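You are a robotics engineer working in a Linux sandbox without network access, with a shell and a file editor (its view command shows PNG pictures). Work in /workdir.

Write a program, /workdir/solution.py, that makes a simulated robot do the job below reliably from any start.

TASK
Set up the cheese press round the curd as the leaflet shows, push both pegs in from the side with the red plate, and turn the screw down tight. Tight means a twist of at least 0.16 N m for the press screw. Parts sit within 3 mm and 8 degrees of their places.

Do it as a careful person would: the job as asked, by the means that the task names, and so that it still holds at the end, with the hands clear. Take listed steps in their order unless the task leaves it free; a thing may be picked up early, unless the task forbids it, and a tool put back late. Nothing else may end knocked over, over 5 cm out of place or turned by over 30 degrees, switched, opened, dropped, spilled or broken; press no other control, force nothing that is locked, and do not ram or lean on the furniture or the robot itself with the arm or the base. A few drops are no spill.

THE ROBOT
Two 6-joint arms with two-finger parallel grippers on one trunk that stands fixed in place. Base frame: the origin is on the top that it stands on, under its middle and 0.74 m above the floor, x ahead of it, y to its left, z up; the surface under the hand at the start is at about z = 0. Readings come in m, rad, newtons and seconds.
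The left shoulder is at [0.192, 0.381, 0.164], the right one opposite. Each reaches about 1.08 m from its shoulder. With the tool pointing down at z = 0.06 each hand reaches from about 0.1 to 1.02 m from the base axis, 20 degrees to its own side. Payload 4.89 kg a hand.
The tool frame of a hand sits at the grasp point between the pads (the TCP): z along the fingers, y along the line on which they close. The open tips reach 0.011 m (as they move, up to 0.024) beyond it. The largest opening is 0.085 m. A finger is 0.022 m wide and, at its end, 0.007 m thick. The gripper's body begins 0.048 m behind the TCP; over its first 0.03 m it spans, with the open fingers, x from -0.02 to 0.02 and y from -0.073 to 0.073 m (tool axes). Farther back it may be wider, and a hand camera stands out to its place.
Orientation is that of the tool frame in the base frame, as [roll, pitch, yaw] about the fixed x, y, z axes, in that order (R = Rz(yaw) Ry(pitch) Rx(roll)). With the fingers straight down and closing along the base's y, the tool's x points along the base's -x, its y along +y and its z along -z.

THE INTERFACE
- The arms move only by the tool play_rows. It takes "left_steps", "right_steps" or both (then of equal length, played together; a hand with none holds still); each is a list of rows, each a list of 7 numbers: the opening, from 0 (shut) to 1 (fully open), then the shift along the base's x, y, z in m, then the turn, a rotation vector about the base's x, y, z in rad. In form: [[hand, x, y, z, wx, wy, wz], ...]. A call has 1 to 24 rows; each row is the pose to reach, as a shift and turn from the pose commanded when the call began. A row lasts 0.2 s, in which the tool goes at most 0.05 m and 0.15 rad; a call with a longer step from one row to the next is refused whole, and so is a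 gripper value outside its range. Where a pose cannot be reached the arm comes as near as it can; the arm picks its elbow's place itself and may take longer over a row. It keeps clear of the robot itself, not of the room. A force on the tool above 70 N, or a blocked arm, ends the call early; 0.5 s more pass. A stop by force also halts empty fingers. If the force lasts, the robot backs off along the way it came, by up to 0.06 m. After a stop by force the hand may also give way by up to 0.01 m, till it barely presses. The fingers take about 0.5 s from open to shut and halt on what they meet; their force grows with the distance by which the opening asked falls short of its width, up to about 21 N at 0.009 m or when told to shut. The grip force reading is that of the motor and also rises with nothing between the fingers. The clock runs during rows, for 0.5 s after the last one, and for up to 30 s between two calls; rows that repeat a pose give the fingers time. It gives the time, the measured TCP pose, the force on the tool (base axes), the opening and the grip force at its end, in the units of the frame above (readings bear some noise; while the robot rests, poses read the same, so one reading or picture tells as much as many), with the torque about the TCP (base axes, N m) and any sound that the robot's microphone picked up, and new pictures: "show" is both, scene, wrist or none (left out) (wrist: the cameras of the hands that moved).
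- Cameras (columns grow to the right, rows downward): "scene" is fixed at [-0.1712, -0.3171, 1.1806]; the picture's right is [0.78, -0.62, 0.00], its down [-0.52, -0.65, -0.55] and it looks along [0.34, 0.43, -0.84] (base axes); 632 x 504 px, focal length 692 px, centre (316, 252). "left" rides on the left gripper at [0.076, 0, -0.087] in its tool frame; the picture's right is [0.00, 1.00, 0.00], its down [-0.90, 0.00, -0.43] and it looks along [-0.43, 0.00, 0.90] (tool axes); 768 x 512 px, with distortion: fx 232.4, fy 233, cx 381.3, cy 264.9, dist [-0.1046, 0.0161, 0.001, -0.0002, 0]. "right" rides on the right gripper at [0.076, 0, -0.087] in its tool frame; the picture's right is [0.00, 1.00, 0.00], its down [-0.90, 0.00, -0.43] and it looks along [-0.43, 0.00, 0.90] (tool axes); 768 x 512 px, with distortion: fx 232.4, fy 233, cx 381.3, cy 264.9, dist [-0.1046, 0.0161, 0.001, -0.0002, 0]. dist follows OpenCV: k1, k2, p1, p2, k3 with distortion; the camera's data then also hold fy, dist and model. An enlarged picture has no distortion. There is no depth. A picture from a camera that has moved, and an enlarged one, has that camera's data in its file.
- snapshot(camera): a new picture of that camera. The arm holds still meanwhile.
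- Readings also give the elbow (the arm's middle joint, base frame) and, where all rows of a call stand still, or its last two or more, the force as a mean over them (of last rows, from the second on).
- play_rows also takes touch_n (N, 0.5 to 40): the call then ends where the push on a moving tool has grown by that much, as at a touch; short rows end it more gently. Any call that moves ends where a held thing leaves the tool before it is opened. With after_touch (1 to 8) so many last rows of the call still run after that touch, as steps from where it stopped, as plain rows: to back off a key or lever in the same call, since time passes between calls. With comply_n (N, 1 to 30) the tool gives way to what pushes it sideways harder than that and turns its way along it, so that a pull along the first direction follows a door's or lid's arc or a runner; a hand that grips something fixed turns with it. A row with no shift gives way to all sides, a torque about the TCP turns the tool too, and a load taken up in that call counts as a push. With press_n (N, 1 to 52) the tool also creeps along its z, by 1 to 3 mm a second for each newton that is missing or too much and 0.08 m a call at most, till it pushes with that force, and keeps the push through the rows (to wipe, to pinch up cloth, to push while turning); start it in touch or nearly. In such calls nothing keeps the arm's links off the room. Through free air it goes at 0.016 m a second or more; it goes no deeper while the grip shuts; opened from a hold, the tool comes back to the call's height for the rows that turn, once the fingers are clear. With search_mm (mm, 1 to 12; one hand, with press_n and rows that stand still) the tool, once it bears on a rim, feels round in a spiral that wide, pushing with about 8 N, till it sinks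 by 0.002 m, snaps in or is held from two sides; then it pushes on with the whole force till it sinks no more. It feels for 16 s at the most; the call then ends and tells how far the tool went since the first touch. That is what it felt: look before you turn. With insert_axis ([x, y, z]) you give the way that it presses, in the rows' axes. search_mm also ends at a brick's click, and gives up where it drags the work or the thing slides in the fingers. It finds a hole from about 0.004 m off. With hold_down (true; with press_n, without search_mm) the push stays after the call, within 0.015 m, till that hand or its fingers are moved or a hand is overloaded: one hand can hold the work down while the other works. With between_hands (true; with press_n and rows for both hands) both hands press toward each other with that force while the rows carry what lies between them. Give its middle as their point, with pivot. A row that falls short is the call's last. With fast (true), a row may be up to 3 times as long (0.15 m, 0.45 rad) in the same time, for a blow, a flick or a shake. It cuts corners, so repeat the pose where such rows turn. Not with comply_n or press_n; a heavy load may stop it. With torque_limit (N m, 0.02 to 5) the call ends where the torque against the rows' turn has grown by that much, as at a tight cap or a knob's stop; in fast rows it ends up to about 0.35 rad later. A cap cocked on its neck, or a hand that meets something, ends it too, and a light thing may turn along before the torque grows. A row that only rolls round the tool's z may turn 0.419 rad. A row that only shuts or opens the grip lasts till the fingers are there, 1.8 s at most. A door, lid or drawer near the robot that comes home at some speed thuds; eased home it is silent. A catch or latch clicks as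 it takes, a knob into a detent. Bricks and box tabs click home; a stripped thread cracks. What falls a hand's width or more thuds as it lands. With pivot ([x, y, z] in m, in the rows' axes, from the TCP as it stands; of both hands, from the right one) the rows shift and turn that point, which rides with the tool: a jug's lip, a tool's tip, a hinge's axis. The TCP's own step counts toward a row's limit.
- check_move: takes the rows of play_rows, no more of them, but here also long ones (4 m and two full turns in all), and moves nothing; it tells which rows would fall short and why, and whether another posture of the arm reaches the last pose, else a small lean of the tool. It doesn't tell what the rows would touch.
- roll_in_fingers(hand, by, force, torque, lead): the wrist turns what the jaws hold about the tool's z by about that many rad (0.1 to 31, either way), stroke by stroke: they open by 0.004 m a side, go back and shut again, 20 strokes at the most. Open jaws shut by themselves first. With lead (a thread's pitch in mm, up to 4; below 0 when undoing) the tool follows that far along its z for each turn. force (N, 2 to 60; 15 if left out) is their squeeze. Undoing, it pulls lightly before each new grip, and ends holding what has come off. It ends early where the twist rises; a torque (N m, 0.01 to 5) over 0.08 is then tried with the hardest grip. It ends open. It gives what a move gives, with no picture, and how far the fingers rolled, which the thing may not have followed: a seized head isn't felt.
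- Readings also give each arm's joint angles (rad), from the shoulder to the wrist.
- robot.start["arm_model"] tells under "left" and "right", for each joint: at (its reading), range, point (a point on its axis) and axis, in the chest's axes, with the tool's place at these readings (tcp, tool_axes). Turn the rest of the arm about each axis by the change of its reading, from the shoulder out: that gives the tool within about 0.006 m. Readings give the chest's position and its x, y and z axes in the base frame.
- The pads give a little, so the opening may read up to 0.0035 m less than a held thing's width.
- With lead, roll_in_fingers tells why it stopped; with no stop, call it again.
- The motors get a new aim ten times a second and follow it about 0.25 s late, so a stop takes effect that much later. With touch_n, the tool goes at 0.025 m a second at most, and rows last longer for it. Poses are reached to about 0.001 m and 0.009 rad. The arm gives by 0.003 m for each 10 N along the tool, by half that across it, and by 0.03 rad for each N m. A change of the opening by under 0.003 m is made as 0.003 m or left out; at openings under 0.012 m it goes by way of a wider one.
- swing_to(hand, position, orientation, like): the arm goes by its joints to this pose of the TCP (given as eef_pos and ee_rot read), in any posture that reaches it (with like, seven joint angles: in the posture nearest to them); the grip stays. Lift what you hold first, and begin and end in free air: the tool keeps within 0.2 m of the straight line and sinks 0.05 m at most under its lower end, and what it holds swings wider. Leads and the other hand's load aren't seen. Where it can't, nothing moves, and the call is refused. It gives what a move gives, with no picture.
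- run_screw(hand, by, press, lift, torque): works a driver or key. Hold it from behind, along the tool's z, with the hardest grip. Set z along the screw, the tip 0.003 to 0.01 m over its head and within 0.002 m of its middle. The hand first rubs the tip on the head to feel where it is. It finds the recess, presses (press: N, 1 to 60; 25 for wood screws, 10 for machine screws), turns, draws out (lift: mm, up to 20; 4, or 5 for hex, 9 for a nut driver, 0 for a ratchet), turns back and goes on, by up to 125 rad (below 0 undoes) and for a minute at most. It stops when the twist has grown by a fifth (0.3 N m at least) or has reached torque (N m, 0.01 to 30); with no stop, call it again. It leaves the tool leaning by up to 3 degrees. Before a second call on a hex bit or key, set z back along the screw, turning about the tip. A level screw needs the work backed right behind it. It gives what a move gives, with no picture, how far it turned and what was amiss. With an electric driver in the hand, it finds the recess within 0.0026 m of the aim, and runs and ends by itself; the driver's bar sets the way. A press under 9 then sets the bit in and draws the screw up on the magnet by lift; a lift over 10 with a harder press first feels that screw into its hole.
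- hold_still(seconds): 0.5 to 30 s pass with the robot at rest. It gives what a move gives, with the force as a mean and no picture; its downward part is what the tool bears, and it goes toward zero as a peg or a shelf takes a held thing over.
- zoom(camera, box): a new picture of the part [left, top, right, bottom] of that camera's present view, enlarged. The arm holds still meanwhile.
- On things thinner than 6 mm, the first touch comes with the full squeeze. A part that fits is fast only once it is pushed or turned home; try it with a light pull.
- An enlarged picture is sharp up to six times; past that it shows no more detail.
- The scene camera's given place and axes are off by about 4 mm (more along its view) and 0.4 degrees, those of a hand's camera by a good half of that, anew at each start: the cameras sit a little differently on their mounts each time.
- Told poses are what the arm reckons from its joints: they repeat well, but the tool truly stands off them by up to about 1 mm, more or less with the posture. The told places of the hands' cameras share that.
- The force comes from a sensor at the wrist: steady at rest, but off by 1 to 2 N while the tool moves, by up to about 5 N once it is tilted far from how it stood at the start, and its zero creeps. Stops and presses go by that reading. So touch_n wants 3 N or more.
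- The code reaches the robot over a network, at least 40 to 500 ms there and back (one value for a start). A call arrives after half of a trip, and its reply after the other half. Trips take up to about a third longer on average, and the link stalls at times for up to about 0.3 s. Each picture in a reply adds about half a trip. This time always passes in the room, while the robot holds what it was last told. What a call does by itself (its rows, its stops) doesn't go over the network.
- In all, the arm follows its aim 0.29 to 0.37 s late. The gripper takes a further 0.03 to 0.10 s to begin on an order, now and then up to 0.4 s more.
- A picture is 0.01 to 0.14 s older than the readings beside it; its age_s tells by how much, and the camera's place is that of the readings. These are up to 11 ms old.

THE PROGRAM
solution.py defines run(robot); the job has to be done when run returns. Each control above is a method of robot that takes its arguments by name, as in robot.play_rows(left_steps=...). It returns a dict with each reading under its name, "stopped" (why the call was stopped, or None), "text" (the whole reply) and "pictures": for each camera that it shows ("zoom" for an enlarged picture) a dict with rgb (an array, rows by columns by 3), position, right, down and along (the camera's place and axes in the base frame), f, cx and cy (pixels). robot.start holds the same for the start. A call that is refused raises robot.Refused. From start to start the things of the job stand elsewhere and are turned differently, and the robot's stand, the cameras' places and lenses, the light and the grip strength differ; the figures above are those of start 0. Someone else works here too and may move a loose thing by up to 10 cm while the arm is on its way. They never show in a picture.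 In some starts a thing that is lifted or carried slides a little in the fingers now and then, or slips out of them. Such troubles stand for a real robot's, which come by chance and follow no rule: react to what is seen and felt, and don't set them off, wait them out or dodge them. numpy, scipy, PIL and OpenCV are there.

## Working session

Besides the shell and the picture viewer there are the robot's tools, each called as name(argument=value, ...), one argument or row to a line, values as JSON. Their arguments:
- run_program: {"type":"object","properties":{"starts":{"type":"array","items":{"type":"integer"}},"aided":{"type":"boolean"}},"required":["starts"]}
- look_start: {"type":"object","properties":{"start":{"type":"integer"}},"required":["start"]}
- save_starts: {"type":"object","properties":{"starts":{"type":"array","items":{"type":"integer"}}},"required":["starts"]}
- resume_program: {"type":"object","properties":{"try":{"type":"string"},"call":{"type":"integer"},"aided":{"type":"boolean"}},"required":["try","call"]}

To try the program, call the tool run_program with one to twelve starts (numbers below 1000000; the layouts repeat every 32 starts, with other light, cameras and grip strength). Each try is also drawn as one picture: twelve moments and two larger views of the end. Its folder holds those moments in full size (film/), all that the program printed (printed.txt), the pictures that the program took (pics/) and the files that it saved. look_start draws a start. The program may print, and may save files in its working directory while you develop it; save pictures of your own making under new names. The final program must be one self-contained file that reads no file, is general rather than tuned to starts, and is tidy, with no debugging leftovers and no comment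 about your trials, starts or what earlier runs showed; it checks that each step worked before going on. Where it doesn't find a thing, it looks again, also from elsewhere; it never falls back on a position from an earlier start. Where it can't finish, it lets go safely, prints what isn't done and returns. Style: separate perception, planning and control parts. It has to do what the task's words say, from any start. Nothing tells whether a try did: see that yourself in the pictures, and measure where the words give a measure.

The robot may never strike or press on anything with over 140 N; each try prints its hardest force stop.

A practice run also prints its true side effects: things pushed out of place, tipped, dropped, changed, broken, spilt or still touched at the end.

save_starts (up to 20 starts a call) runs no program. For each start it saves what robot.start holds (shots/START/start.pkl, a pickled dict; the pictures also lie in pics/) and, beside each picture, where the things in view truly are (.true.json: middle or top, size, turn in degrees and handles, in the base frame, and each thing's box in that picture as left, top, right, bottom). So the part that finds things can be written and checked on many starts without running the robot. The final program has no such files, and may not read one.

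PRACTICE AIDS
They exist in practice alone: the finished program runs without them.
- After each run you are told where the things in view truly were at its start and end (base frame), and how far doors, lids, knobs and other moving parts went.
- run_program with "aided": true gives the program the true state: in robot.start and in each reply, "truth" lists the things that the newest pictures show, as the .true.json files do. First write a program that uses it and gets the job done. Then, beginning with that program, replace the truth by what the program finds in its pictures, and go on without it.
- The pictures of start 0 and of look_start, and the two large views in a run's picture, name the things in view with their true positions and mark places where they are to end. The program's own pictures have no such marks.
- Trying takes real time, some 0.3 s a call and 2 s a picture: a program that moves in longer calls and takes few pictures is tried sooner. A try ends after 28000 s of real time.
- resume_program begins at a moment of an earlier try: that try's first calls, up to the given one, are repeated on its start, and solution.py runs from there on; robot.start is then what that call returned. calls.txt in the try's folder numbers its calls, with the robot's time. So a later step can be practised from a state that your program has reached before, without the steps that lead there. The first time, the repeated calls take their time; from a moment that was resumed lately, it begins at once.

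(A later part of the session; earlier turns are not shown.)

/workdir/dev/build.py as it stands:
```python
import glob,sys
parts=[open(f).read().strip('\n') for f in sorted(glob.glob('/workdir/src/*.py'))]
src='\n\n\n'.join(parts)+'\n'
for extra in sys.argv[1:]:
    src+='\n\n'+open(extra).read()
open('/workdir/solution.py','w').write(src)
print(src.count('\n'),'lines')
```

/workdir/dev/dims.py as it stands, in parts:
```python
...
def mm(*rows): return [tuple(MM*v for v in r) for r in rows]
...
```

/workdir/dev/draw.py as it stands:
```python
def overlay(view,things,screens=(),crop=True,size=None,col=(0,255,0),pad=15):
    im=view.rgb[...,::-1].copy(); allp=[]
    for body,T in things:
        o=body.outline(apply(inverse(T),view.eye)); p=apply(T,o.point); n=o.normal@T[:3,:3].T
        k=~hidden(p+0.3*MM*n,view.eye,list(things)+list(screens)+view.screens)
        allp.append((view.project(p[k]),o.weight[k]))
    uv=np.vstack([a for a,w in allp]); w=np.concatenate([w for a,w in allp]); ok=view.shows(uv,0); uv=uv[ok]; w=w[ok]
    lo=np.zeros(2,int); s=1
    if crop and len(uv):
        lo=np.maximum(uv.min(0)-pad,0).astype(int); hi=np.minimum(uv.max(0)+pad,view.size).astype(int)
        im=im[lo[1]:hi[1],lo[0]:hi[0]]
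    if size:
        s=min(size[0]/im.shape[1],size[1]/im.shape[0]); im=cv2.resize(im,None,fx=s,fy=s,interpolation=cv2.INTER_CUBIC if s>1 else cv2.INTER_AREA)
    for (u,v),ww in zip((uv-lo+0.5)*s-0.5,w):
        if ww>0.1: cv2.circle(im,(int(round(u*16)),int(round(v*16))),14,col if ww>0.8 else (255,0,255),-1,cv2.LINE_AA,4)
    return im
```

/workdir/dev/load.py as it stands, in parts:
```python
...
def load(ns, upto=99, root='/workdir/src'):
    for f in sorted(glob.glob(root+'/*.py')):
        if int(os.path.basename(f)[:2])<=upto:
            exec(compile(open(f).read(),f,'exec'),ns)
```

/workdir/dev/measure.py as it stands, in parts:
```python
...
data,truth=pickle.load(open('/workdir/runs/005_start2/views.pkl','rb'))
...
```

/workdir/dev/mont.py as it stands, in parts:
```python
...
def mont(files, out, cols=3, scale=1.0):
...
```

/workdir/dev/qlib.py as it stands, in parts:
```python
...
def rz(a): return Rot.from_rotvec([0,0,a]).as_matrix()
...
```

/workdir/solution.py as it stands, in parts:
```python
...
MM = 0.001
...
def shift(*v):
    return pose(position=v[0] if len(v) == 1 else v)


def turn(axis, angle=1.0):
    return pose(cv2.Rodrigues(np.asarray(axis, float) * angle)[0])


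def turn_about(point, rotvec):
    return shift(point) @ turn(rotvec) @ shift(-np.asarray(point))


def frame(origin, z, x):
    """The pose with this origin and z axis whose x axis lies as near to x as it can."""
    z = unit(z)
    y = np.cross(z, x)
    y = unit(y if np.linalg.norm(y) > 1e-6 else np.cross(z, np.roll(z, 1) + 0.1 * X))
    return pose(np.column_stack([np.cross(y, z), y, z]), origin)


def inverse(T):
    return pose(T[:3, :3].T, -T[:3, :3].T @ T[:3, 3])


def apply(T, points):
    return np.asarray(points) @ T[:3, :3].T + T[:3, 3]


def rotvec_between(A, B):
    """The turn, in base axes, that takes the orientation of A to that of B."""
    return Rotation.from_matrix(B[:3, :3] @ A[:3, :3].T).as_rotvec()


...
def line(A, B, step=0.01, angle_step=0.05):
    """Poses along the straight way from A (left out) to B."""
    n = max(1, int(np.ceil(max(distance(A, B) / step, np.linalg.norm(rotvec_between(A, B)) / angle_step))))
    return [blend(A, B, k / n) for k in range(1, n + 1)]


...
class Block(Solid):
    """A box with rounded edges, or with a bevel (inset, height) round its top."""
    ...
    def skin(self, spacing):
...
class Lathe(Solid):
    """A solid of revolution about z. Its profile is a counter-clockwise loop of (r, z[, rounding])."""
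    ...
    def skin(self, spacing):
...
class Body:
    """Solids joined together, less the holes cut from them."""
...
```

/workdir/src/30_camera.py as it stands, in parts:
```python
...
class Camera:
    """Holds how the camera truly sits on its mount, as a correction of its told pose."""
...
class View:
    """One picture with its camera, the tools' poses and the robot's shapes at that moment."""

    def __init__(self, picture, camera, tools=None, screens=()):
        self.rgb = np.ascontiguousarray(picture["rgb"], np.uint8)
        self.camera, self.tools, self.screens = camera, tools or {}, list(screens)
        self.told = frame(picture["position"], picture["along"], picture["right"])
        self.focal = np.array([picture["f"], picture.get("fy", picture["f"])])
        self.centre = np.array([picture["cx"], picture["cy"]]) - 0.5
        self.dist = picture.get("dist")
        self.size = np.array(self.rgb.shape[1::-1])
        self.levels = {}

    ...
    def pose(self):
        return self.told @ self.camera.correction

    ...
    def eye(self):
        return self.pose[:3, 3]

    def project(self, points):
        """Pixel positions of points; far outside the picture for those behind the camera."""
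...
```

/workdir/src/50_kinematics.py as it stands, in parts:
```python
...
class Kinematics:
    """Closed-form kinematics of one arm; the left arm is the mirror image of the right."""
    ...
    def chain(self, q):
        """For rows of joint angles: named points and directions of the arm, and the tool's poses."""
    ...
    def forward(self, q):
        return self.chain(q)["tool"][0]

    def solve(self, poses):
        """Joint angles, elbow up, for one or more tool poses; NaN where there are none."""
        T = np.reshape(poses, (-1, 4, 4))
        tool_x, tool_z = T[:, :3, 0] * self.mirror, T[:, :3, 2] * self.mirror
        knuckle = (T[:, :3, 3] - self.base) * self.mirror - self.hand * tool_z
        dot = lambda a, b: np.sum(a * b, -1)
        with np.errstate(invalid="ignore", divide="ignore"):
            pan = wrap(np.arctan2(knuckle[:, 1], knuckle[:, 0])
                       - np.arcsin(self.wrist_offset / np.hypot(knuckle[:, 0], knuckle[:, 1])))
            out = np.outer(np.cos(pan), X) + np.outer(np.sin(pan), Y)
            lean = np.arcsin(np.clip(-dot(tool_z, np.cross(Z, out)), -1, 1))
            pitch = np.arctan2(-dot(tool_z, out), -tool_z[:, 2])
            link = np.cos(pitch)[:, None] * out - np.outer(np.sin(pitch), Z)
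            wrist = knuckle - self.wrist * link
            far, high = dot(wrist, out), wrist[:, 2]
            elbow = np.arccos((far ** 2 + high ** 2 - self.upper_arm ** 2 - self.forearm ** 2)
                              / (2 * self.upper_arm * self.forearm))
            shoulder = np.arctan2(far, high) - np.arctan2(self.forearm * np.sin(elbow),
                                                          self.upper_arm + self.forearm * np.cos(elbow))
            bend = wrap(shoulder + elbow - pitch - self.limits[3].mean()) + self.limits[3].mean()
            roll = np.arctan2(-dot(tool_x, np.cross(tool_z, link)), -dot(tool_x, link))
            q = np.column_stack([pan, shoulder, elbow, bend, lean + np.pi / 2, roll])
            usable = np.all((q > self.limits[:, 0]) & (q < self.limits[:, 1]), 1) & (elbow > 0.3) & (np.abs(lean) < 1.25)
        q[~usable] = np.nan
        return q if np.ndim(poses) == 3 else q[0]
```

View /workdir/viz/a.png

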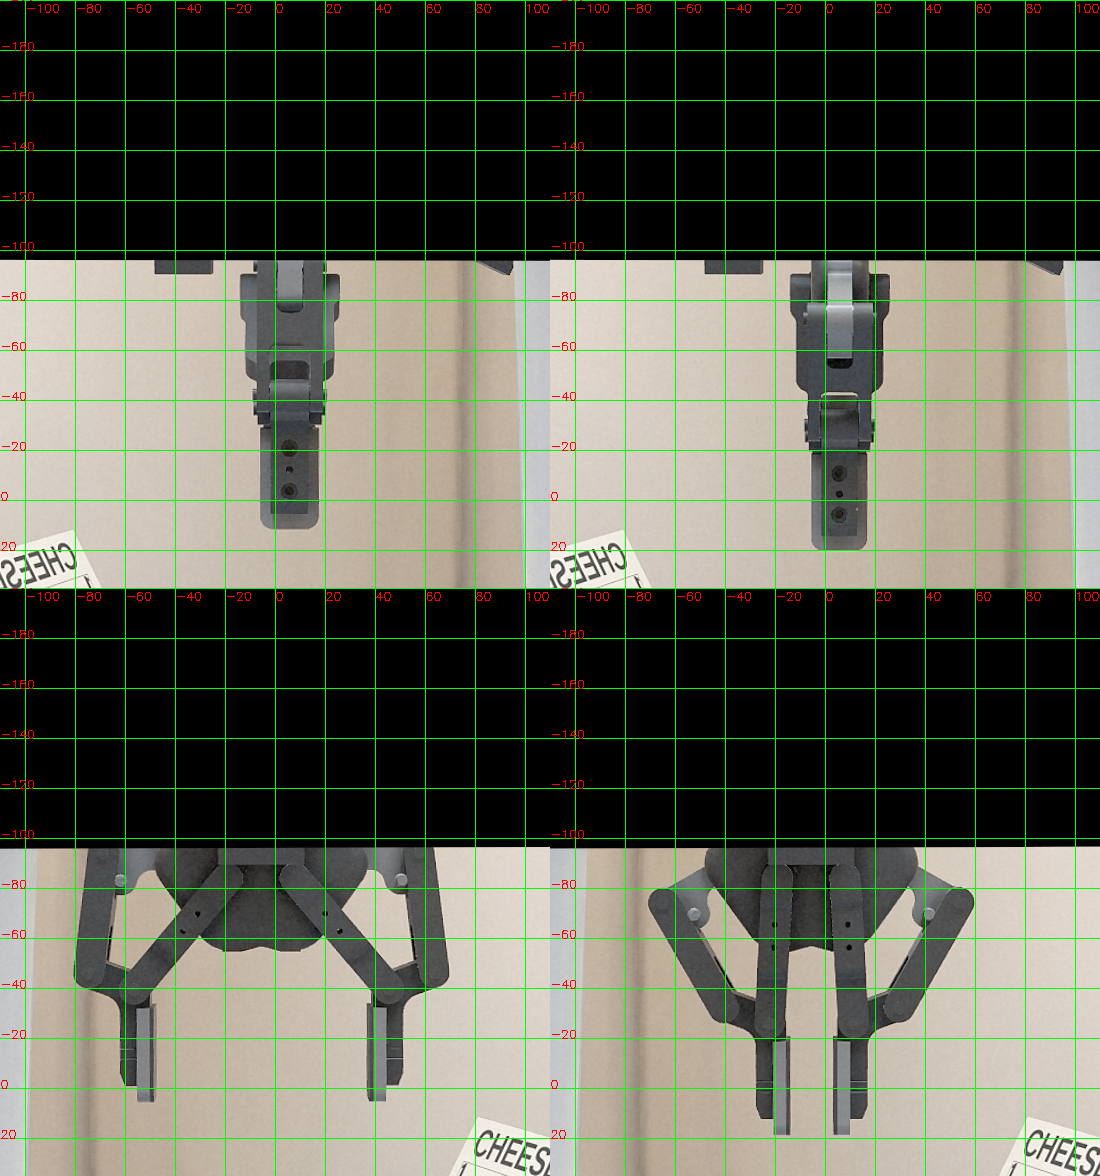

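View /workdir/viz/b.png

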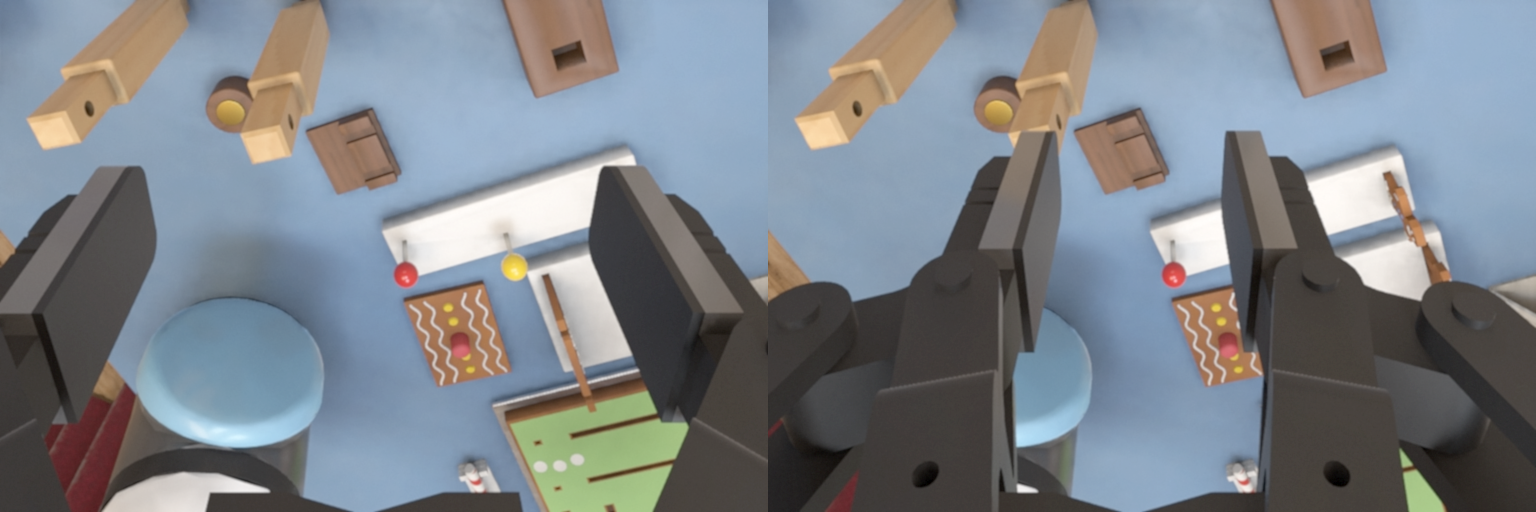

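```bash
cd /workdir
cat > src/22_robot_shapes.py <<'EOF'
# ======================================================================================
# The robot's own shape
# ======================================================================================

FULL_GAP = 0.0853
CAMERA_MOUNT = frame((0.0756, 0, -0.087), (-0.4307, 0, 0.9025), Y)
TOOL_DOWN = frame((0, 0, 0), -Z, -X)


def finger_reach(gap):
    """How far the finger tips stand beyond the tool's origin at an opening."""
    return 0.011 - 0.044 + np.sqrt(0.0575 ** 2 - (0.037 - (FULL_GAP - gap) / 2) ** 2)


def bar(a, b, width, thickness):
    """A link of the gripper, between two points (y, z) of the tool frame."""
    a, b = np.array([0, *a]), np.array([0, *b])
    half = np.array([width, thickness, thickness]) / 2
    return Block(-half, half + np.linalg.norm(b - a) * Z, radius=0.45 * thickness, place=frame(a, b - a, X))


def finger_pads(gap):
    y, tip = gap / 2, finger_reach(gap)
    return [Block((-0.011, y, tip - 0.038), (0.011, y + 0.0073, tip), place=turn(Z, a)) for a in (0, np.pi)]


@lru_cache(None)
def gripper_body(gap_mm):
    """The gripper in the tool frame, for an opening in whole millimetres."""
    gap = gap_mm * MM
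    y, tip, shut = gap / 2, finger_reach(gap), 1 - gap / FULL_GAP
    solids = finger_pads(gap)
    elbow = (0.063 - 0.012 * shut ** 1.5, -0.088 + 0.024 * shut)
    for a in (0, np.pi):
        solids.append(Block((-0.008, y + 0.007, tip - 0.045), (0.008, y + 0.0138, tip - 0.0065), place=turn(Z, a)))
    for s in (-1, 1):
        inner, outer = (s * (y + 0.0075), tip - 0.043), (s * (y + 0.026), tip - 0.051)
        solids += [bar(inner, (s * 0.013, -0.078), 0.036, 0.012), bar(inner, outer, 0.026, 0.012),
                   bar(outer, (s * elbow[0], elbow[1]), 0.027, 0.013)]
    solids += [Block((-0.017, -0.022, -0.075), (0.017, 0.022, -0.049)),
               Block((-0.02, -0.05, -0.095), (0.02, 0.05, -0.066), radius=0.012)]
    return Body(solids)


def spheres_in(block):
    """Spheres (x, y, z, radius) that fill a block."""
    radius = block.half.min()
    ticks = [np.linspace(lo + radius, hi - radius, int(np.ceil((hi - lo - 2 * radius) / (1.9 * radius) - 0.01)) + 1)
             for lo, hi in zip(block.low, block.high)]
    centres = apply(block.place, list(itertools.product(*ticks)))
    return np.column_stack([centres, np.full(len(centres), radius)])


@lru_cache(None)
def hand_spheres(gap_mm):
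    """Rows of (x, y, z, radius, margin) that stand for the gripper and its camera."""
    solids = gripper_body(gap_mm).solids
    corners = np.vstack([pad.corners() for pad in solids[:2]])
    groups = [(np.column_stack([corners, np.zeros(len(corners))]), MM),
              (np.vstack([spheres_in(s) for s in solids[:4]]), 1.2 * MM),
              (np.vstack([spheres_in(s) for s in solids[4:]]), 3 * MM),
              (np.array([[0, 0, -0.105, 0.04], [0, 0, -0.135, 0.043], [-0.042, 0, -0.105, 0.022],
                         [0.05, 0, -0.11, 0.02], [0.082, -0.01, -0.099, 0.024], [0.082, 0.01, -0.099, 0.024]]), 8 * MM)]
    return np.vstack([np.column_stack([rows, np.full(len(rows), margin)]) for rows, margin in groups])


def arm_capsules(kinematics, q):
    """The arm's links as (start, end, radius), from the shoulder to the wrist, for rows of joint angles."""
    c = kinematics.chain(q)
    side, link, elbow, wrist, knuckle = (c[k] for k in ("side", "link", "elbow", "wrist", "knuckle"))
    base, tool_z = kinematics.base + 0 * side, c["tool"][:, :3, 2]
    offset = kinematics.shoulder_offset * side
    return [(base + 0.05 * side, base + 0.158 * side, 0.062), (base + offset, elbow + offset, 0.052),
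            (elbow + 0.02 * side, elbow + 0.155 * side, 0.06), (elbow, wrist, 0.042),
            (wrist - 0.015 * side, wrist + 0.11 * side, 0.042), (knuckle - 0.11 * link, knuckle, 0.042),
            (knuckle - 0.02 * tool_z, knuckle + 0.085 * tool_z, 0.042)]


def stand_capsules(bases):
    """What of the robot never moves: the arms' columns and the camera pole between them."""
    found = [((0, 0, 0), (0, 0, 0.03), 0.05), ((-0.08, 0, 0.075), (0.025, 0, 0.075), 0.035),
             ((-0.01, 0, 0.08), (-0.2, 0, 0.9), 0.025)]
    for base in bases:
        found += [(base * [1, 1, 0], base * [1, 1, 0.1], 0.078), (base * [1, 1, 0.3], base + 0.012 * Z, 0.062)]
    return [Capsule(*c) for c in found]


class Capsule:
    """A round-ended rod in the base frame; it screens and collides like a body."""

    def __init__(self, start, end, thickness):
        self.start, self.span = np.ravel(start).astype(float), np.ravel(end) - np.ravel(start)
        self.thickness = thickness
        self.middle = self.start + self.span / 2
        self.radius = np.linalg.norm(self.span) / 2 + thickness

    def depth(self, points, within=None):
        p = points - self.start
        p = p - np.clip(p @ self.span / (self.span @ self.span), 0, 1)[..., None] * self.span
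        return np.sqrt(np.einsum("...i,...i", p, p)) - self.thickness
EOF
cat > src/24_parts.py <<'EOF'
# ======================================================================================
# The kit: each part's shape in millimetres, with z up as it stands in the finished press
# ======================================================================================


def profile(colour, *vertices, place=None):
    return Lathe([tuple(MM * v for v in vertex) for vertex in vertices], colour, place)


def plank(half_x, half_y, low, high, colour="wood", x=0.0, y=0.0, radius=0.0, bevel=None):
    return Block(MM * np.array([x - half_x, y - half_y, low]), MM * np.array([x + half_x, y + half_y, high]),
                 colour, MM * radius, bevel and tuple(MM * v for v in bevel))


BASE_TOP, POST_SPAN = 0.036, 0.088
POST_FOOT, POST_SHOULDER, POST_HOLE, POST_LENGTH = 0.024, 0.143, 0.171, 0.191
BEAM_SIDE, NUT_TOP = 0.018, 0.0285
PEG_SHAFT, PEG_LENGTH = 0.045, 0.061
SCREW_THREAD, SCREW_LENGTH = 0.062, 0.088
Z_TO_Y = turn(X, -np.pi / 2)

BODIES = {
    "base": Body([plank(118, 68, 0, 36, radius=3), plank(40, 0.4, 6, 30, "red", y=-68),
                  profile("wood", (52, 36), (56.8, 36), (56, 40.8), (53.4, 40.8), (52, 38))],
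                 [plank(9, 10.1, 11, 36, x=x) for x in (-88, 88)]),
    "dish": Body([profile("steel", (0, 0), (50, 0), (57, 24), (55.5, 24), (48.5, 2), (0, 2))]),
    "drainer": Body([profile("blue", (0, 0), (38, 0), (38, 17.8), (35.2, 17.8), (34.2, 15.6), (34.2, 5), (0, 5))]),
    "curd": Body([profile("cream", (0, 0), (28, 0, 3), (28, 36, 3), (0, 36))]),
    "hoop": Body([profile("white", (29.8, 0), (33.4, 0), (33.4, 51.8, 0.8), (29.8, 51.8))]),
    "follower": Body([profile("blue", (0, 0), (29.4, 0), (29.4, 10), (11, 10), (11, 30.5), (9.6, 33), (0, 33))]),
    "block": Body([profile("brown", (0, 0), (20, 0), (19.7, 24, 2.5), (0, 24)),
                   profile("brass", (0, 24), (11, 24), (11, 25.6), (0, 25.6))]),
    "post": Body([plank(14, 15, 24, 143, radius=2), plank(8.7, 9.8, 0, 24), plank(9, 10, 143, 191, bevel=(1.9, 2.4))],
                 [profile(None, (0, -10), (4.1, -10), (4.1, 10), (0, 10), place=shift(POST_HOLE * Z) @ Z_TO_Y)]),
    "beam": Body([plank(112, 18, 0, 23.5, radius=2),
                  profile("brass", (6.4, 23.5), (14, 23.5), (14, 28.2), (7.8, 28.2), (6.4, 26.2))],
                 [plank(9.3, 10.3, 0, 23.5, x=x) for x in (-88, 88)]
                 + [profile(None, (0, -1), (6.3, -1), (6.3, 30), (0, 30))]),
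    "peg": Body([profile("red", (0, 0), (2.1, 0), (3.8, 4.8), (3.8, 45), (7.8, 45), (7.8, 60.8, 1.2), (0, 60.8))],
                spacing=1.5 * MM),
    "screw": Body([profile("steel", (0, 0), (4.6, 0), (5.8, 2), (5.8, 62), (0, 62)),
                   profile("black", (0, 62), (9.8, 62), (9.8, 72), (0, 72)),
                   profile("black", (0, 72), (19, 72), (19, 88, 2), (0, 88))]
                  + [profile("black", (0, 72), (9.6, 72, 2), (9.6, 88, 2), (0, 88),
                             place=turn(Z, k * np.pi / 3) @ shift(0.016 * X)) for k in range(6)], spacing=2 * MM),
}
EOF
cat > src/52_routes.py <<'EOF'
# ======================================================================================
# Planning: clearance and routes
# ======================================================================================

Load = namedtuple("Load", "thing T")


@lru_cache(None)
def load_spheres(kind):
    points = BODIES[kind].skin(7 * MM)[0]
    points = points[np.linspace(0, len(points) - 1, min(len(points), 140)).astype(int)]
    return np.column_stack([points, np.zeros(len(points)), np.full(len(points), 0.5 * MM)])


class Mover:
    """One arm with a given opening and load, checked against the scene."""

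    LINK_MARGIN = 0.012
    LINK_SPHERES = (4, 12, 4, 12, 5, 4, 4)

    def __init__(self, scene, kinematics, gap, load=None, ignore=(), others=()):
        self.scene, self.kinematics, self.others = scene, kinematics, list(others)
        self.ignore = set(ignore) | ({load.thing} if load else set())
        self.hand = hand_spheres(round(gap / MM))
        if load:
            carried = load_spheres(load.thing.kind)
            self.hand = np.vstack([self.hand, np.column_stack([apply(load.T, carried[:, :3]), carried[:, 3:]])])

    def spheres(self, q):
        """Centres (pose, sphere, 3), radii and margins of the spheres that stand for arm, hand and load."""
        centres, radii = [], []
        for (start, end, radius), n in zip(arm_capsules(self.kinematics, q), self.LINK_SPHERES):
            centres.append(start[:, None] + np.linspace(0, 1, n)[:, None] * (end - start)[:, None])
            radii += [radius] * n
        tool = self.kinematics.chain(q)["tool"]
        centres.append(np.einsum("nij,sj->nsi", tool[:, :3, :3], self.hand[:, :3]) + tool[:, None, :3, 3])
        return (np.concatenate(centres, 1), np.append(radii, self.hand[:, 3]),
                np.append([self.LINK_MARGIN] * len(radii), self.hand[:, 4]))

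    def room(self, q, floor=True):
        """For rows of joint angles: how much room is left beyond the margins (negative: too close)."""
        q = np.atleast_2d(q)
        room = np.full(len(q), -1.0)
        usable = ~np.isnan(q).any(1)
        if not usable.any():
            return room
        centres, radii, margins = self.spheres(q[usable])
        needed = radii + margins
        free = self.scene.distance(centres, needed + 0.04, self.ignore)
        if floor:
            free = np.minimum(free, centres[..., 2] - self.scene.table)
        free -= needed
        links = np.cumsum(self.LINK_SPHERES)
        for capsule in self.scene.stand:
            free[:, links[2]:] = np.minimum(free, capsule.depth(centres) - needed - 0.004)[:, links[2]:]
        for capsule in self.others:
            free = np.minimum(free, capsule.depth(centres) - needed - 0.015)
        inner, outer = slice(0, links[1]), slice(links[4], None)
        between = np.linalg.norm(centres[:, outer, None] - centres[:, None, inner][:, :, ::2], axis=-1)
        free[:, outer] = np.minimum(free[:, outer], (between - radii[inner][::2]).min(2) - needed[outer] - 0.004)
        forearm, hand = slice(links[2], links[3]), slice(links[6], None)
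        between = np.linalg.norm(centres[:, hand, None] - centres[:, None, forearm][:, :, 3::2], axis=-1)
        free[:, hand] = np.minimum(free[:, hand], between.min(2) - radii[links[2]] - needed[hand])
        room[usable] = free.min(1)
        return room

    def room_along(self, poses, floor=True):
        """The least room on a run of tool poses; negative also where a joint would have to jump."""
        q = self.kinematics.solve(np.array(poses))
        if np.isnan(q).any() or (len(q) > 1 and np.abs(np.diff(q, axis=0)).max() > 0.6):
            return -1.0
        return self.room(q, floor).min()

    def route(self, start, goal, spare=(0.02, 0.008, 0.0)):
        """Legs (arrays of joint angles) that lead from one posture to another, low and with room to spare."""
        k = self.kinematics
        a, b = k.to_polar(start), k.to_polar(goal)
        end_room = self.room([start, goal])

        def clear(legs, wanted):
            q = np.vstack(legs)
            if np.isnan(q).any():
                return False
            tool = k.chain(q)["tool"][:, :3, 3]
            limit = np.full(len(q), wanted)
            for end, room in zip((0, -1), end_room):
                away = np.linalg.norm(tool - tool[end], axis=1) + 0.1 * np.abs(q - q[end]).max(1)
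                limit = np.minimum(limit, min(room, 0.004) - MM + 0.2 * np.maximum(away - 0.03, 0))
            return all((self.room(q[s]) >= limit[s]).all() for s in (slice(3, None, 6), slice(None)))

        def raised(c, high, far=None):
            c = c.copy()
            c[2] = max(c[2], high)
            c[1] = min(c[1] if far is None else far, np.sqrt(max(0.79 ** 2 - c[2] ** 2, 0)))
            return c

        def candidates():
            yield [a, b]
            heights = min(a[2], b[2]) + np.array([0.04, 0.08, 0.12, 0.16, 0.2, 0.25, 0.3, 0.36])
            for high in heights:
                yield [a, raised(a, high), raised(b, high), b]
            for high, far in itertools.product(heights[1::2], (0.35, 0.5, 0.22)):
                yield [a, raised(a, high), raised(a, high, far), raised(b, high, far), raised(b, high), b]
            rng = np.random.default_rng(0)
            for _ in range(40):
                via = raised(a + rng.uniform(-0.2, 1.2, 6) * (b - a), rng.uniform(0.25, 0.5), rng.uniform(0.2, 0.6))
                yield [a, raised(a, a[2] + rng.uniform(0, 0.25)), via, raised(b, b[2] + rng.uniform(0, 0.25)), b]

        for wanted in spare:
            for corners in candidates():
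                legs = [k.sweep(c, d) for c, d in zip(corners, corners[1:]) if np.abs(c - d).max() > 1e-4]
                if not legs or clear(legs, wanted):
                    return legs
        return None
EOF
python3 - <<'EOF'
p='/workdir/src/50_kinematics.py'
s=open(p).read()
i=s.index("            far, high = dot(wrist, out), wrist[:, 2]")
s=s[:i]+'''            roll = np.arctan2(-dot(tool_x, np.cross(tool_z, link)), -dot(tool_x, link))
        q = self.from_polar(np.column_stack([pan, dot(wrist, out), wrist[:, 2], pitch, lean, roll]))
        return q if np.ndim(poses) == 3 else q[0]

    def to_polar(self, q):
        """A posture as pan, the wrist's reach and height, and the hand's pitch, lean and roll."""
        lengths, angles = np.array([self.upper_arm, self.forearm]), np.array([q[1], q[1] + q[2]])
        return np.array([q[0], lengths @ np.sin(angles), lengths @ np.cos(angles), q[1] + q[2] - q[3],
                         q[4] - np.pi / 2, q[5]])

    def from_polar(self, rows):
        pan, far, high, pitch, lean, roll = rows.T
        with np.errstate(invalid="ignore"):
            elbow = np.arccos((far ** 2 + high ** 2 - self.upper_arm ** 2 - self.forearm ** 2)
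                              / (2 * self.upper_arm * self.forearm))
            shoulder = np.arctan2(far, high) - np.arctan2(self.forearm * np.sin(elbow),
                                                          self.upper_arm + self.forearm * np.cos(elbow))
            q = np.column_stack([pan, shoulder, elbow, shoulder + elbow - pitch, lean + np.pi / 2, roll])
            usable = np.all((q > self.limits[:, 0]) & (q < self.limits[:, 1]), 1) & (elbow > 0.3) & (np.abs(lean) < 1.25)
        q[~usable] = np.nan
        return q

    def sweep(self, a, b):
        """Closely spaced joint angles from one polar posture to another."""
        travel = np.abs(b - a) @ [max(a[1], b[1]) + 0.2, 1, 1, 0.35, 0.35, 0.12]
        return self.from_polar(a + np.linspace(0, 1, int(travel / 0.012) + 2)[:, None] * (b - a))
'''
open(p,'w').write(s)
EOF
cat > src/40_scene.py <<'EOF'
# ======================================================================================
# Perception: what is known of the table
# ======================================================================================


class Thing:
    """One part of the kit; T is its pose, or None while it is not known where it is."""

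    def __init__(self, name, kind):
        self.name, self.kind, self.body = name, kind, BODIES[kind]
        self.T = None
        self.fitted = False

    @property
    def middle(self):
        return apply(self.T, self.body.middle)


class Scene:
    """The kit's parts, and a map of everything else that stands on the table."""

    LOW, HIGH, CELL = np.array([-0.1, -0.95, 0.0]), np.array([0.85, 0.95, 0.4]), 0.005

    def __init__(self, bases):
        self.things = {name: Thing(name, name.split()[0]) for name in (
            "base", "dish", "drainer", "curd", "hoop", "follower", "block",
            "post 1", "post 2", "beam", "peg 1", "peg 2", "screw")}
        self.stand = stand_capsules(bases)
        self.table = 0.0
        self.shape = np.round((self.HIGH - self.LOW) / self.CELL).astype(int)
        self.clutter = None

    def __getitem__(self, name):
        return self.things[name]

    def known(self, ignore=()):
        return [t for t in self.things.values() if t.T is not None and t not in ignore]

    def scenery(self, ignore=()):
        return [(t.body, t.T) for t in self.known(ignore)]

    def set_clutter(self, heights):
        """Takes the height of the other things over each cell of the table."""
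        solid = (np.arange(self.shape[2]) + 0.25) * self.CELL < heights[..., None]
        self.heights = heights
        self.clutter = (ndimage.distance_transform_edt(~solid) * self.CELL - self.CELL / 2).astype(np.float32)

    def distance(self, points, within, ignore=()):
        """How far points are from the clutter and the parts; only a lower bound beyond `within`."""
        flat = points.reshape(-1, 3)
        within = np.broadcast_to(within, points.shape[:-1]).ravel()
        free = np.ones(len(flat))
        if self.clutter is not None:
            cells = (flat - self.LOW) / self.CELL - 0.5
            free = ndimage.map_coordinates(self.clutter, cells.T, order=1, mode="nearest").astype(float)
            free = np.where(flat[:, 0] < self.HIGH[0] - 0.1, np.maximum(free, flat[:, 2] - self.HIGH[2]), free)
        for thing in self.known(ignore):
            offset = flat - thing.middle
            near = np.flatnonzero(np.einsum("ij,ij->i", offset, offset) < (thing.body.radius + within) ** 2)
            if len(near):
                free[near] = np.minimum(free[near], thing.body.depth(apply(inverse(thing.T), flat[near]), within[near]))
        return free.reshape(points.shape[:-1])
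EOF
python3 - <<'EOF'
p='/workdir/src/30_camera.py'
s=open(p).read()
s=s.replace('''    def __init__(self, picture, camera, tools=None, screens=()):''','''    def __init__(self, picture, camera, tools=None, screens=(), told=None):''')
s=s.replace('''self.told = frame(picture["position"], picture["along"], picture["right"])''','''self.told = frame(picture["position"], picture["along"], picture["right"]) if told is None else told''')
open(p,'w').write(s)
EOF
cat > src/60_arm.py <<'EOF'
# ======================================================================================
# Control: the arms
# ======================================================================================


class Trouble(Exception):
    """A step did not go as planned."""


class Slipped(Trouble):
    """The load has left the hand."""


class Arm:
    """One arm with its gripper and camera. `aim` is the pose last commanded."""

    def __init__(self, rig, name):
        self.rig, self.name = rig, name
        self.kinematics = Kinematics(rig.state["arm_model"][name], rig.state["chest position"])
        self.camera = Camera([2.5 * MM] * 3 + [0.004] * 3)
        self.aim = self.tool
        self.opening = FULL_GAP
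        self.load = None

    def reading(self, what):
        return np.array(self.rig.state[f"{self.name}_{what}"], float)

    @property
    def tool(self):
        return pose(Rotation.from_euler("xyz", self.reading("ee_rot")).as_matrix(), self.reading("eef_pos"))

    @property
    def joints(self):
        limits = self.kinematics.limits
        return np.clip(self.reading("joint angles")[Kinematics.JOINTS], limits[:, 0] + 1e-3, limits[:, 1] - 1e-3)

    @property
    def gap(self):
        return float(self.reading("finger_gap"))

    @property
    def other(self):
        return next(arm for arm in self.rig.arms if arm is not self)

    def capsules(self, q=None):
        """The links and the hand's bulk as capsules."""
        q = self.joints if q is None else q
        T = self.kinematics.forward(q)
        hand = [((0, 0, -0.15), (0, 0, -0.1), 0.043), ((0, -0.045, -0.07), (0, 0.045, -0.07), 0.03),
                ((0, -0.04, -0.01), (0, 0.04, -0.01), 0.03), ((-0.04, 0, -0.1), (0.085, 0, -0.1), 0.028)]
        return ([Capsule(*c) for c in arm_capsules(self.kinematics, q)]
                + [Capsule(apply(T, a), apply(T, b), r) for a, b, r in hand])

    def mover(self, gap=None, load="own", ignore=(), others=()):
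        return Mover(self.rig.scene, self.kinematics, self.gap if gap is None else gap,
                     self.load if load == "own" else load, ignore, others)

    def play(self, poses, **options):
        """One call through these poses; gives why it stopped, or None."""
        rows = [[min(max(self.opening / FULL_GAP, 0.0), 1.0), *(T[:3, 3] - self.aim[:3, 3]), *rotvec_between(self.aim, T)]
                for T in poses]
        stopped = self.rig.call("play_rows", **{f"{self.name}_steps": np.array(rows).tolist()}, **options)["stopped"]
        self.aim = self.tool if stopped or options.keys() & {"press_n", "comply_n"} else poses[-1]
        return stopped

    def follow(self, legs, speed=1.0, **options):
        """Goes along legs of closely spaced poses, pausing at their ends; gives why it stopped, or None."""
        rows, last = [], self.aim
        for leg in legs:
            poses = [T for A, B in zip([last] + list(leg), leg) for T in line(A, B, 0.005 * speed, 0.02 * speed)]
            for T, after in zip(poses, poses[1:]):
                if (distance(last, after) > 0.046 * speed
                        or np.linalg.norm(rotvec_between(last, after)) > 0.14 * min(2 * speed, 1)):
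                    rows.append(T)
                    last = T
            last = poses[-1]
            rows += [last, last]
        while rows:
            count = next(n for n in range(min(len(rows), 24), 0, -1)
                         if all(np.linalg.norm(rotvec_between(self.aim, T)) < 2.8 for T in rows[:n]))
            stopped = self.play(rows[:count], **options)
            if stopped:
                return stopped
            rows = rows[count:]
        return None

    def go(self, T, speed=1.0, **options):
        return self.follow([[T]], speed, **options)

    def grip(self, opening):
        self.opening = opening
        self.play([self.aim] * 3)

    def look(self, points=None, margin=0.012):
        """A picture from the hand's camera, enlarged round the given points if there are any."""
        told = self.tool @ CAMERA_MOUNT
        if points is None:
            picture = self.rig.robot.snapshot(camera=self.name)["pictures"][self.name]
        else:
            whole = View(self.rig.lenses[self.name], self.camera, told=told)
            picture = self.rig.zoom(self.name, whole, points, margin)
        return self.rig.view(picture, self.camera, told, self)


class Rig:
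    """The robot: its latest readings, both arms and the scene before it."""

    def __init__(self, robot):
        self.robot, self.state = robot, dict(robot.start)
        self.lenses = {name: (robot.start["pictures"].get(name) or robot.snapshot(camera=name)["pictures"][name])
                       for name in ("left", "right")}
        self.arms = [Arm(self, name) for name in ("left", "right")]
        self.scene = Scene([arm.kinematics.base for arm in self.arms])

    def call(self, control, **arguments):
        reply = getattr(self.robot, control)(**arguments)
        self.state.update(reply)
        return reply

    def zoom(self, camera, whole, points, margin):
        points = np.atleast_2d(points)
        pixels = whole.project(np.vstack([points + s * margin * axis for axis in np.eye(3) for s in (-1, 1)]))
        pixels = np.clip(pixels, 0, whole.size)
        half = whole.size * np.clip((np.ptp(pixels, axis=0) / whole.size).max(), 1 / 6, 1) / 2
        middle = np.clip((pixels.min(0) + pixels.max(0)) / 2, half, whole.size - half)
        box = [int(round(v)) for v in (*(middle - half), *(middle + half))]
        return self.robot.zoom(camera=camera, box=box)["pictures"]["zoom"]

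    def view(self, picture, camera, told=None, owner=None):
        screens = [(capsule, np.eye(4)) for capsule in self.scene.stand]
        for arm in self.arms:
            capsules = arm.capsules()
            screens += [(capsule, np.eye(4)) for capsule in (capsules[:4] if arm is owner else capsules[:8] + capsules[10:])]
            screens.append((gripper_body(round(arm.gap / MM)), arm.tool))
        return View(picture, camera, {arm.name: arm.tool for arm in self.arms}, screens, told)
EOF
cat > dev/devkit.py <<'EOF'
# ---- development helpers (not part of the final program)
import pickle, sys, time
sys.path.insert(0,'/workdir/dev')
exec(open('/workdir/dev/draw.py').read())
NAMES={'cheese press base':'base','whey dish':'dish','drainer':'drainer','round curd':'curd','mould hoop':'hoop','follower':'follower','pressure block':'block','press post':'post','cross beam':'beam','locking peg':'peg','press screw':'screw'}
def truth_pose(t):
    kind=NAMES[t['name']]; b=BODIES[kind]; yaw=np.radians(t['yaw']); tilt=np.radians(t['tilt'])
    if kind=='peg': R=turn(Z,yaw)@turn(X,np.radians(84.6))
    elif kind=='screw' and tilt>1: R=turn(Z,yaw)@turn(X,tilt)
    else: R=turn(Z,yaw)
    T=shift(t['centre'])@R@shift(-b.middle)
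    if kind not in('peg','screw') and abs(T[2,3])<0.002 and tilt==0: T[2,3]=0
    return T
def fill_from_truth(scene,truth):
    seen={}; H=np.zeros(scene.shape[:2]); gx,gy=np.meshgrid(*[scene.LOW[i]+(np.arange(scene.shape[i])+.5)*scene.CELL for i in (0,1)],indexing='ij')
    for t in truth:
        if t['name'] in NAMES:
            k=NAMES[t['name']]; seen[k]=seen.get(k,0)+1
            scene[k+(' %d'%seen[k] if k in('post','peg') else '')].T=truth_pose(t)
        else:
            p=apply(inverse(shift(t['centre'])@turn(Z,np.radians(t['yaw']))),np.stack([gx,gy,0*gx],-1)); s=t['size']
            m=(np.abs(p[...,0])<s[0]/2)&(np.abs(p[...,1])<s[1]/2)
            h=s[2]*np.clip((p[...,1]+s[1]/2)/0.15+0.03,0,1) if t['name']=='leaflet' else t['foot_top_z'][1]+0*gx
            H=np.where(m,np.maximum(H,h),H)
    H[gx>0.76]=1
    scene.set_clutter(H)
def travel(arm,T,speed=1.0):
    q=arm.kinematics.solve(T)
    if np.isnan(q).any(): return False
    m=arm.mover(others=arm.other.capsules())
    if m.room(q)[0]<0: return False
    legs=m.route(arm.joints,q)
    if legs is None: return False
    if distance(arm.aim,arm.tool)>1.2*MM: arm.aim=arm.tool
    st=arm.follow([list(arm.kinematics.chain(l)['tool'][1:]) for l in legs]+[[T]],speed)
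    if st: print('travel stopped',st)
    return True
def pack(v,**kw): return dict(rgb=v.rgb,told=v.told,focal=v.focal,centre=v.centre,dist=v.dist,tools=v.tools,**kw)
def fmt(T): return f"{np.round(T[:3,3]*1000,1)} z{np.round(T[:3,2],3)} yaw {np.degrees(np.arctan2(T[1,0],T[0,0])):.1f}"
EOF
cat > dev/exp3.py <<'EOF'
def run(robot):
    rig=Rig(robot); S=rig.scene; fill_from_truth(S,robot.start['truth']); L,R=rig.arms; out=[]
    def rec(arm,name,pts,margin=0.012,cam=None):
        rig.call('hold_still',seconds=0.5)
        told=arm.tool@CAMERA_MOUNT
        pic=rig.zoom(arm.name,View(rig.lenses[arm.name],arm.camera,told=told),pts,margin)
        out.append(dict(name=name,hand=arm.name,pic=pic,tool=arm.tool,gap=arm.gap,state={k:v for k,v in rig.state.items() if k not in('pictures','truth')},i=0))
    def orbit(arm,thing,dirs,dist):
        for az,el in dirs:
            d=np.array([np.cos(az)*np.sin(el),np.sin(az)*np.sin(el),np.cos(el)])
            C=frame(thing.middle+dist*d,-d,np.cross(d,Z) if el>0.01 else Y)@turn(X,-0.25)
            for roll in (0,np.pi):
                T=frame(thing.middle+dist*d,-d,(np.cross(d,Z) if el>0.01 else Y)*np.cos(roll))@turn(X,-0.3)@inverse(CAMERA_MOUNT)
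                if T[2,2]<-0.55 and travel(arm,T):
                    rec(arm,thing.name,apply(thing.T,np.array(list(itertools.product(*zip(thing.body.low,thing.body.high))))),0.003); break
    travel(R,turn_about((0.5,-0.6,0.33),-0.5*Z)@shift(0.5,-0.6,0.33)@TOOL_DOWN)
    rec(L,'fingers',apply(L.tool,[[0,-.05,.011],[0,.05,.011],[0.011,-.05,-.03],[-.011,.05,-.03]]),0.003)
    orbit(L,S['base'],[(az,el) for az in (2.2,np.pi,-2.2,-1.3,1.3) for el in (0.1,0.45,0.85)],0.3)
    rec(L,'fingers',apply(L.tool,[[0,-.05,.011],[0,.05,.011],[0.011,-.05,-.03],[-.011,.05,-.03]]),0.003)
    for n in ('dish','drainer','curd','hoop'):
        orbit(L,S[n],[(0,0),(np.pi,0.5),(np.pi,1.0),(-1.5,0.5),(-1.5,1.0),(0,0.5),(0,1.0)],0.2)
    P=np.array([0.36,0.05,0.22]); C=robot.start['pictures']['scene']['position']; az=np.arctan2(P[1]-C[1],P[0]-C[0])
    for yaw in (az-np.pi/2,az-np.pi):
        print(travel(L,shift(P)@turn(Z,yaw)@TOOL_DOWN))
        pic=rig.zoom('scene',View(robot.start['pictures']['scene'],Camera([1]*6)),[P,P+0.25*Z],0.03)
        out.append(dict(name='grip',pic=pic,tool=L.tool,q=L.joints,i=0))
    pickle.dump((out,robot.start['truth'],robot.start['arm_model']),open('views.pkl','wb'))
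    print(len(out))
EOF
python3 dev/build.py dev/devkit.py dev/exp3.py; python3 -c "
import pickle,time
exec(open('solution.py').read())
st=pickle.load(open('shots/18/start.pkl','rb'))
from truth import truth
class R: start=st
rig=Rig(R()); t=time.time(); fill_from_truth(rig.scene,truth(18)); print(time.time()-t)
L=rig.arms[0]; m=L.mover(others=L.other.capsules()); t=time.time(); print(m.room(L.joints), len(m.hand))
legs=m.route(L.joints,L.kinematics.solve(shift(0.3,0.3,0.08)@TOOL_DOWN)); print(time.time()-t,[len(l) for l in legs])
"
```

```text
1143 lines
0.7408926486968994
[0.06927835] 222
0.034688711166381836 [69]
```

run_program(
  starts=[18],
  aided=true,
)

```text
start 18: the program ran to its end; ended at 169 s after 110 calls; force stops 0; side effects: none; picture: runs/007_start18/film.png
truly, at the start (base frame, m): cheese press base middle [0.343, 0.121, 0.021], turned -93.0 degrees; press post middle [0.451, 0.229, 0.096], turned 53.0 degrees; locking peg middle [0.145, -0.235, 0.006], turned 32.0 degrees; press post middle [0.341, -0.043, 0.096], turned -154.0 degrees; locking peg middle [0.152, -0.335, 0.006], turned -88.0 degrees; whey dish middle [0.25, 0.318, 0.012], turned -93.0 degrees; drainer middle [0.277, 0.473, 0.009], turned -88.0 degrees; round curd middle [0.344, 0.603, 0.018], turned -58.0 degrees; mould hoop middle [0.37, 0.309, 0.026], turned -84.0 degrees; follower middle [0.132, 0.127, 0.017], turned 59.0 degrees; pressure block middle [0.312, -0.108, 0.013], turned -93.0 degrees; cross beam middle [0.224, 0.092, 0.015], turned -87.0 degrees; press screw middle [0.458, 0.025, 0.016], turned -179.0 degrees; leaflet middle [0.623, 0.168, 0.133], turned -89.0 degrees; post holder middle [0.445, -0.14, 0.017], turned -90.0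 degrees; curd saucer middle [0.41, 0.435, 0.004], turned -90.0 degrees
truly, at the end (base frame, m): cheese press base middle [0.343, 0.121, 0.021], turned -93.0 degrees; press post middle [0.451, 0.229, 0.096], turned 53.0 degrees; press post middle [0.341, -0.043, 0.096], turned -154.0 degrees; locking peg middle [0.152, -0.335, 0.006], turned -88.0 degrees; whey dish middle [0.25, 0.318, 0.012], turned -93.0 degrees; drainer middle [0.277, 0.473, 0.009], turned -88.0 degrees; round curd middle [0.344, 0.603, 0.018], turned -58.0 degrees; mould hoop middle [0.37, 0.309, 0.026], turned -84.0 degrees; follower middle [0.132, 0.127, 0.017], turned 59.0 degrees; pressure block middle [0.312, -0.108, 0.013], turned -93.0 degrees; cross beam middle [0.224, 0.092, 0.015], turned -87.0 degrees; press screw middle [0.458, 0.025, 0.016], turned -179.0 degrees; post holder middle [0.445, -0.14, 0.017], turned -90.0 degrees; leaflet middle [0.618, -0.715, 0.133], turned -90.0 degrees; door gable middle [0.475, -0.475, 0.059], turned -90.0 degrees; leaflet middle [0.623, 0.168, 0.133], turned -89.0 degrees
True
True
36
```

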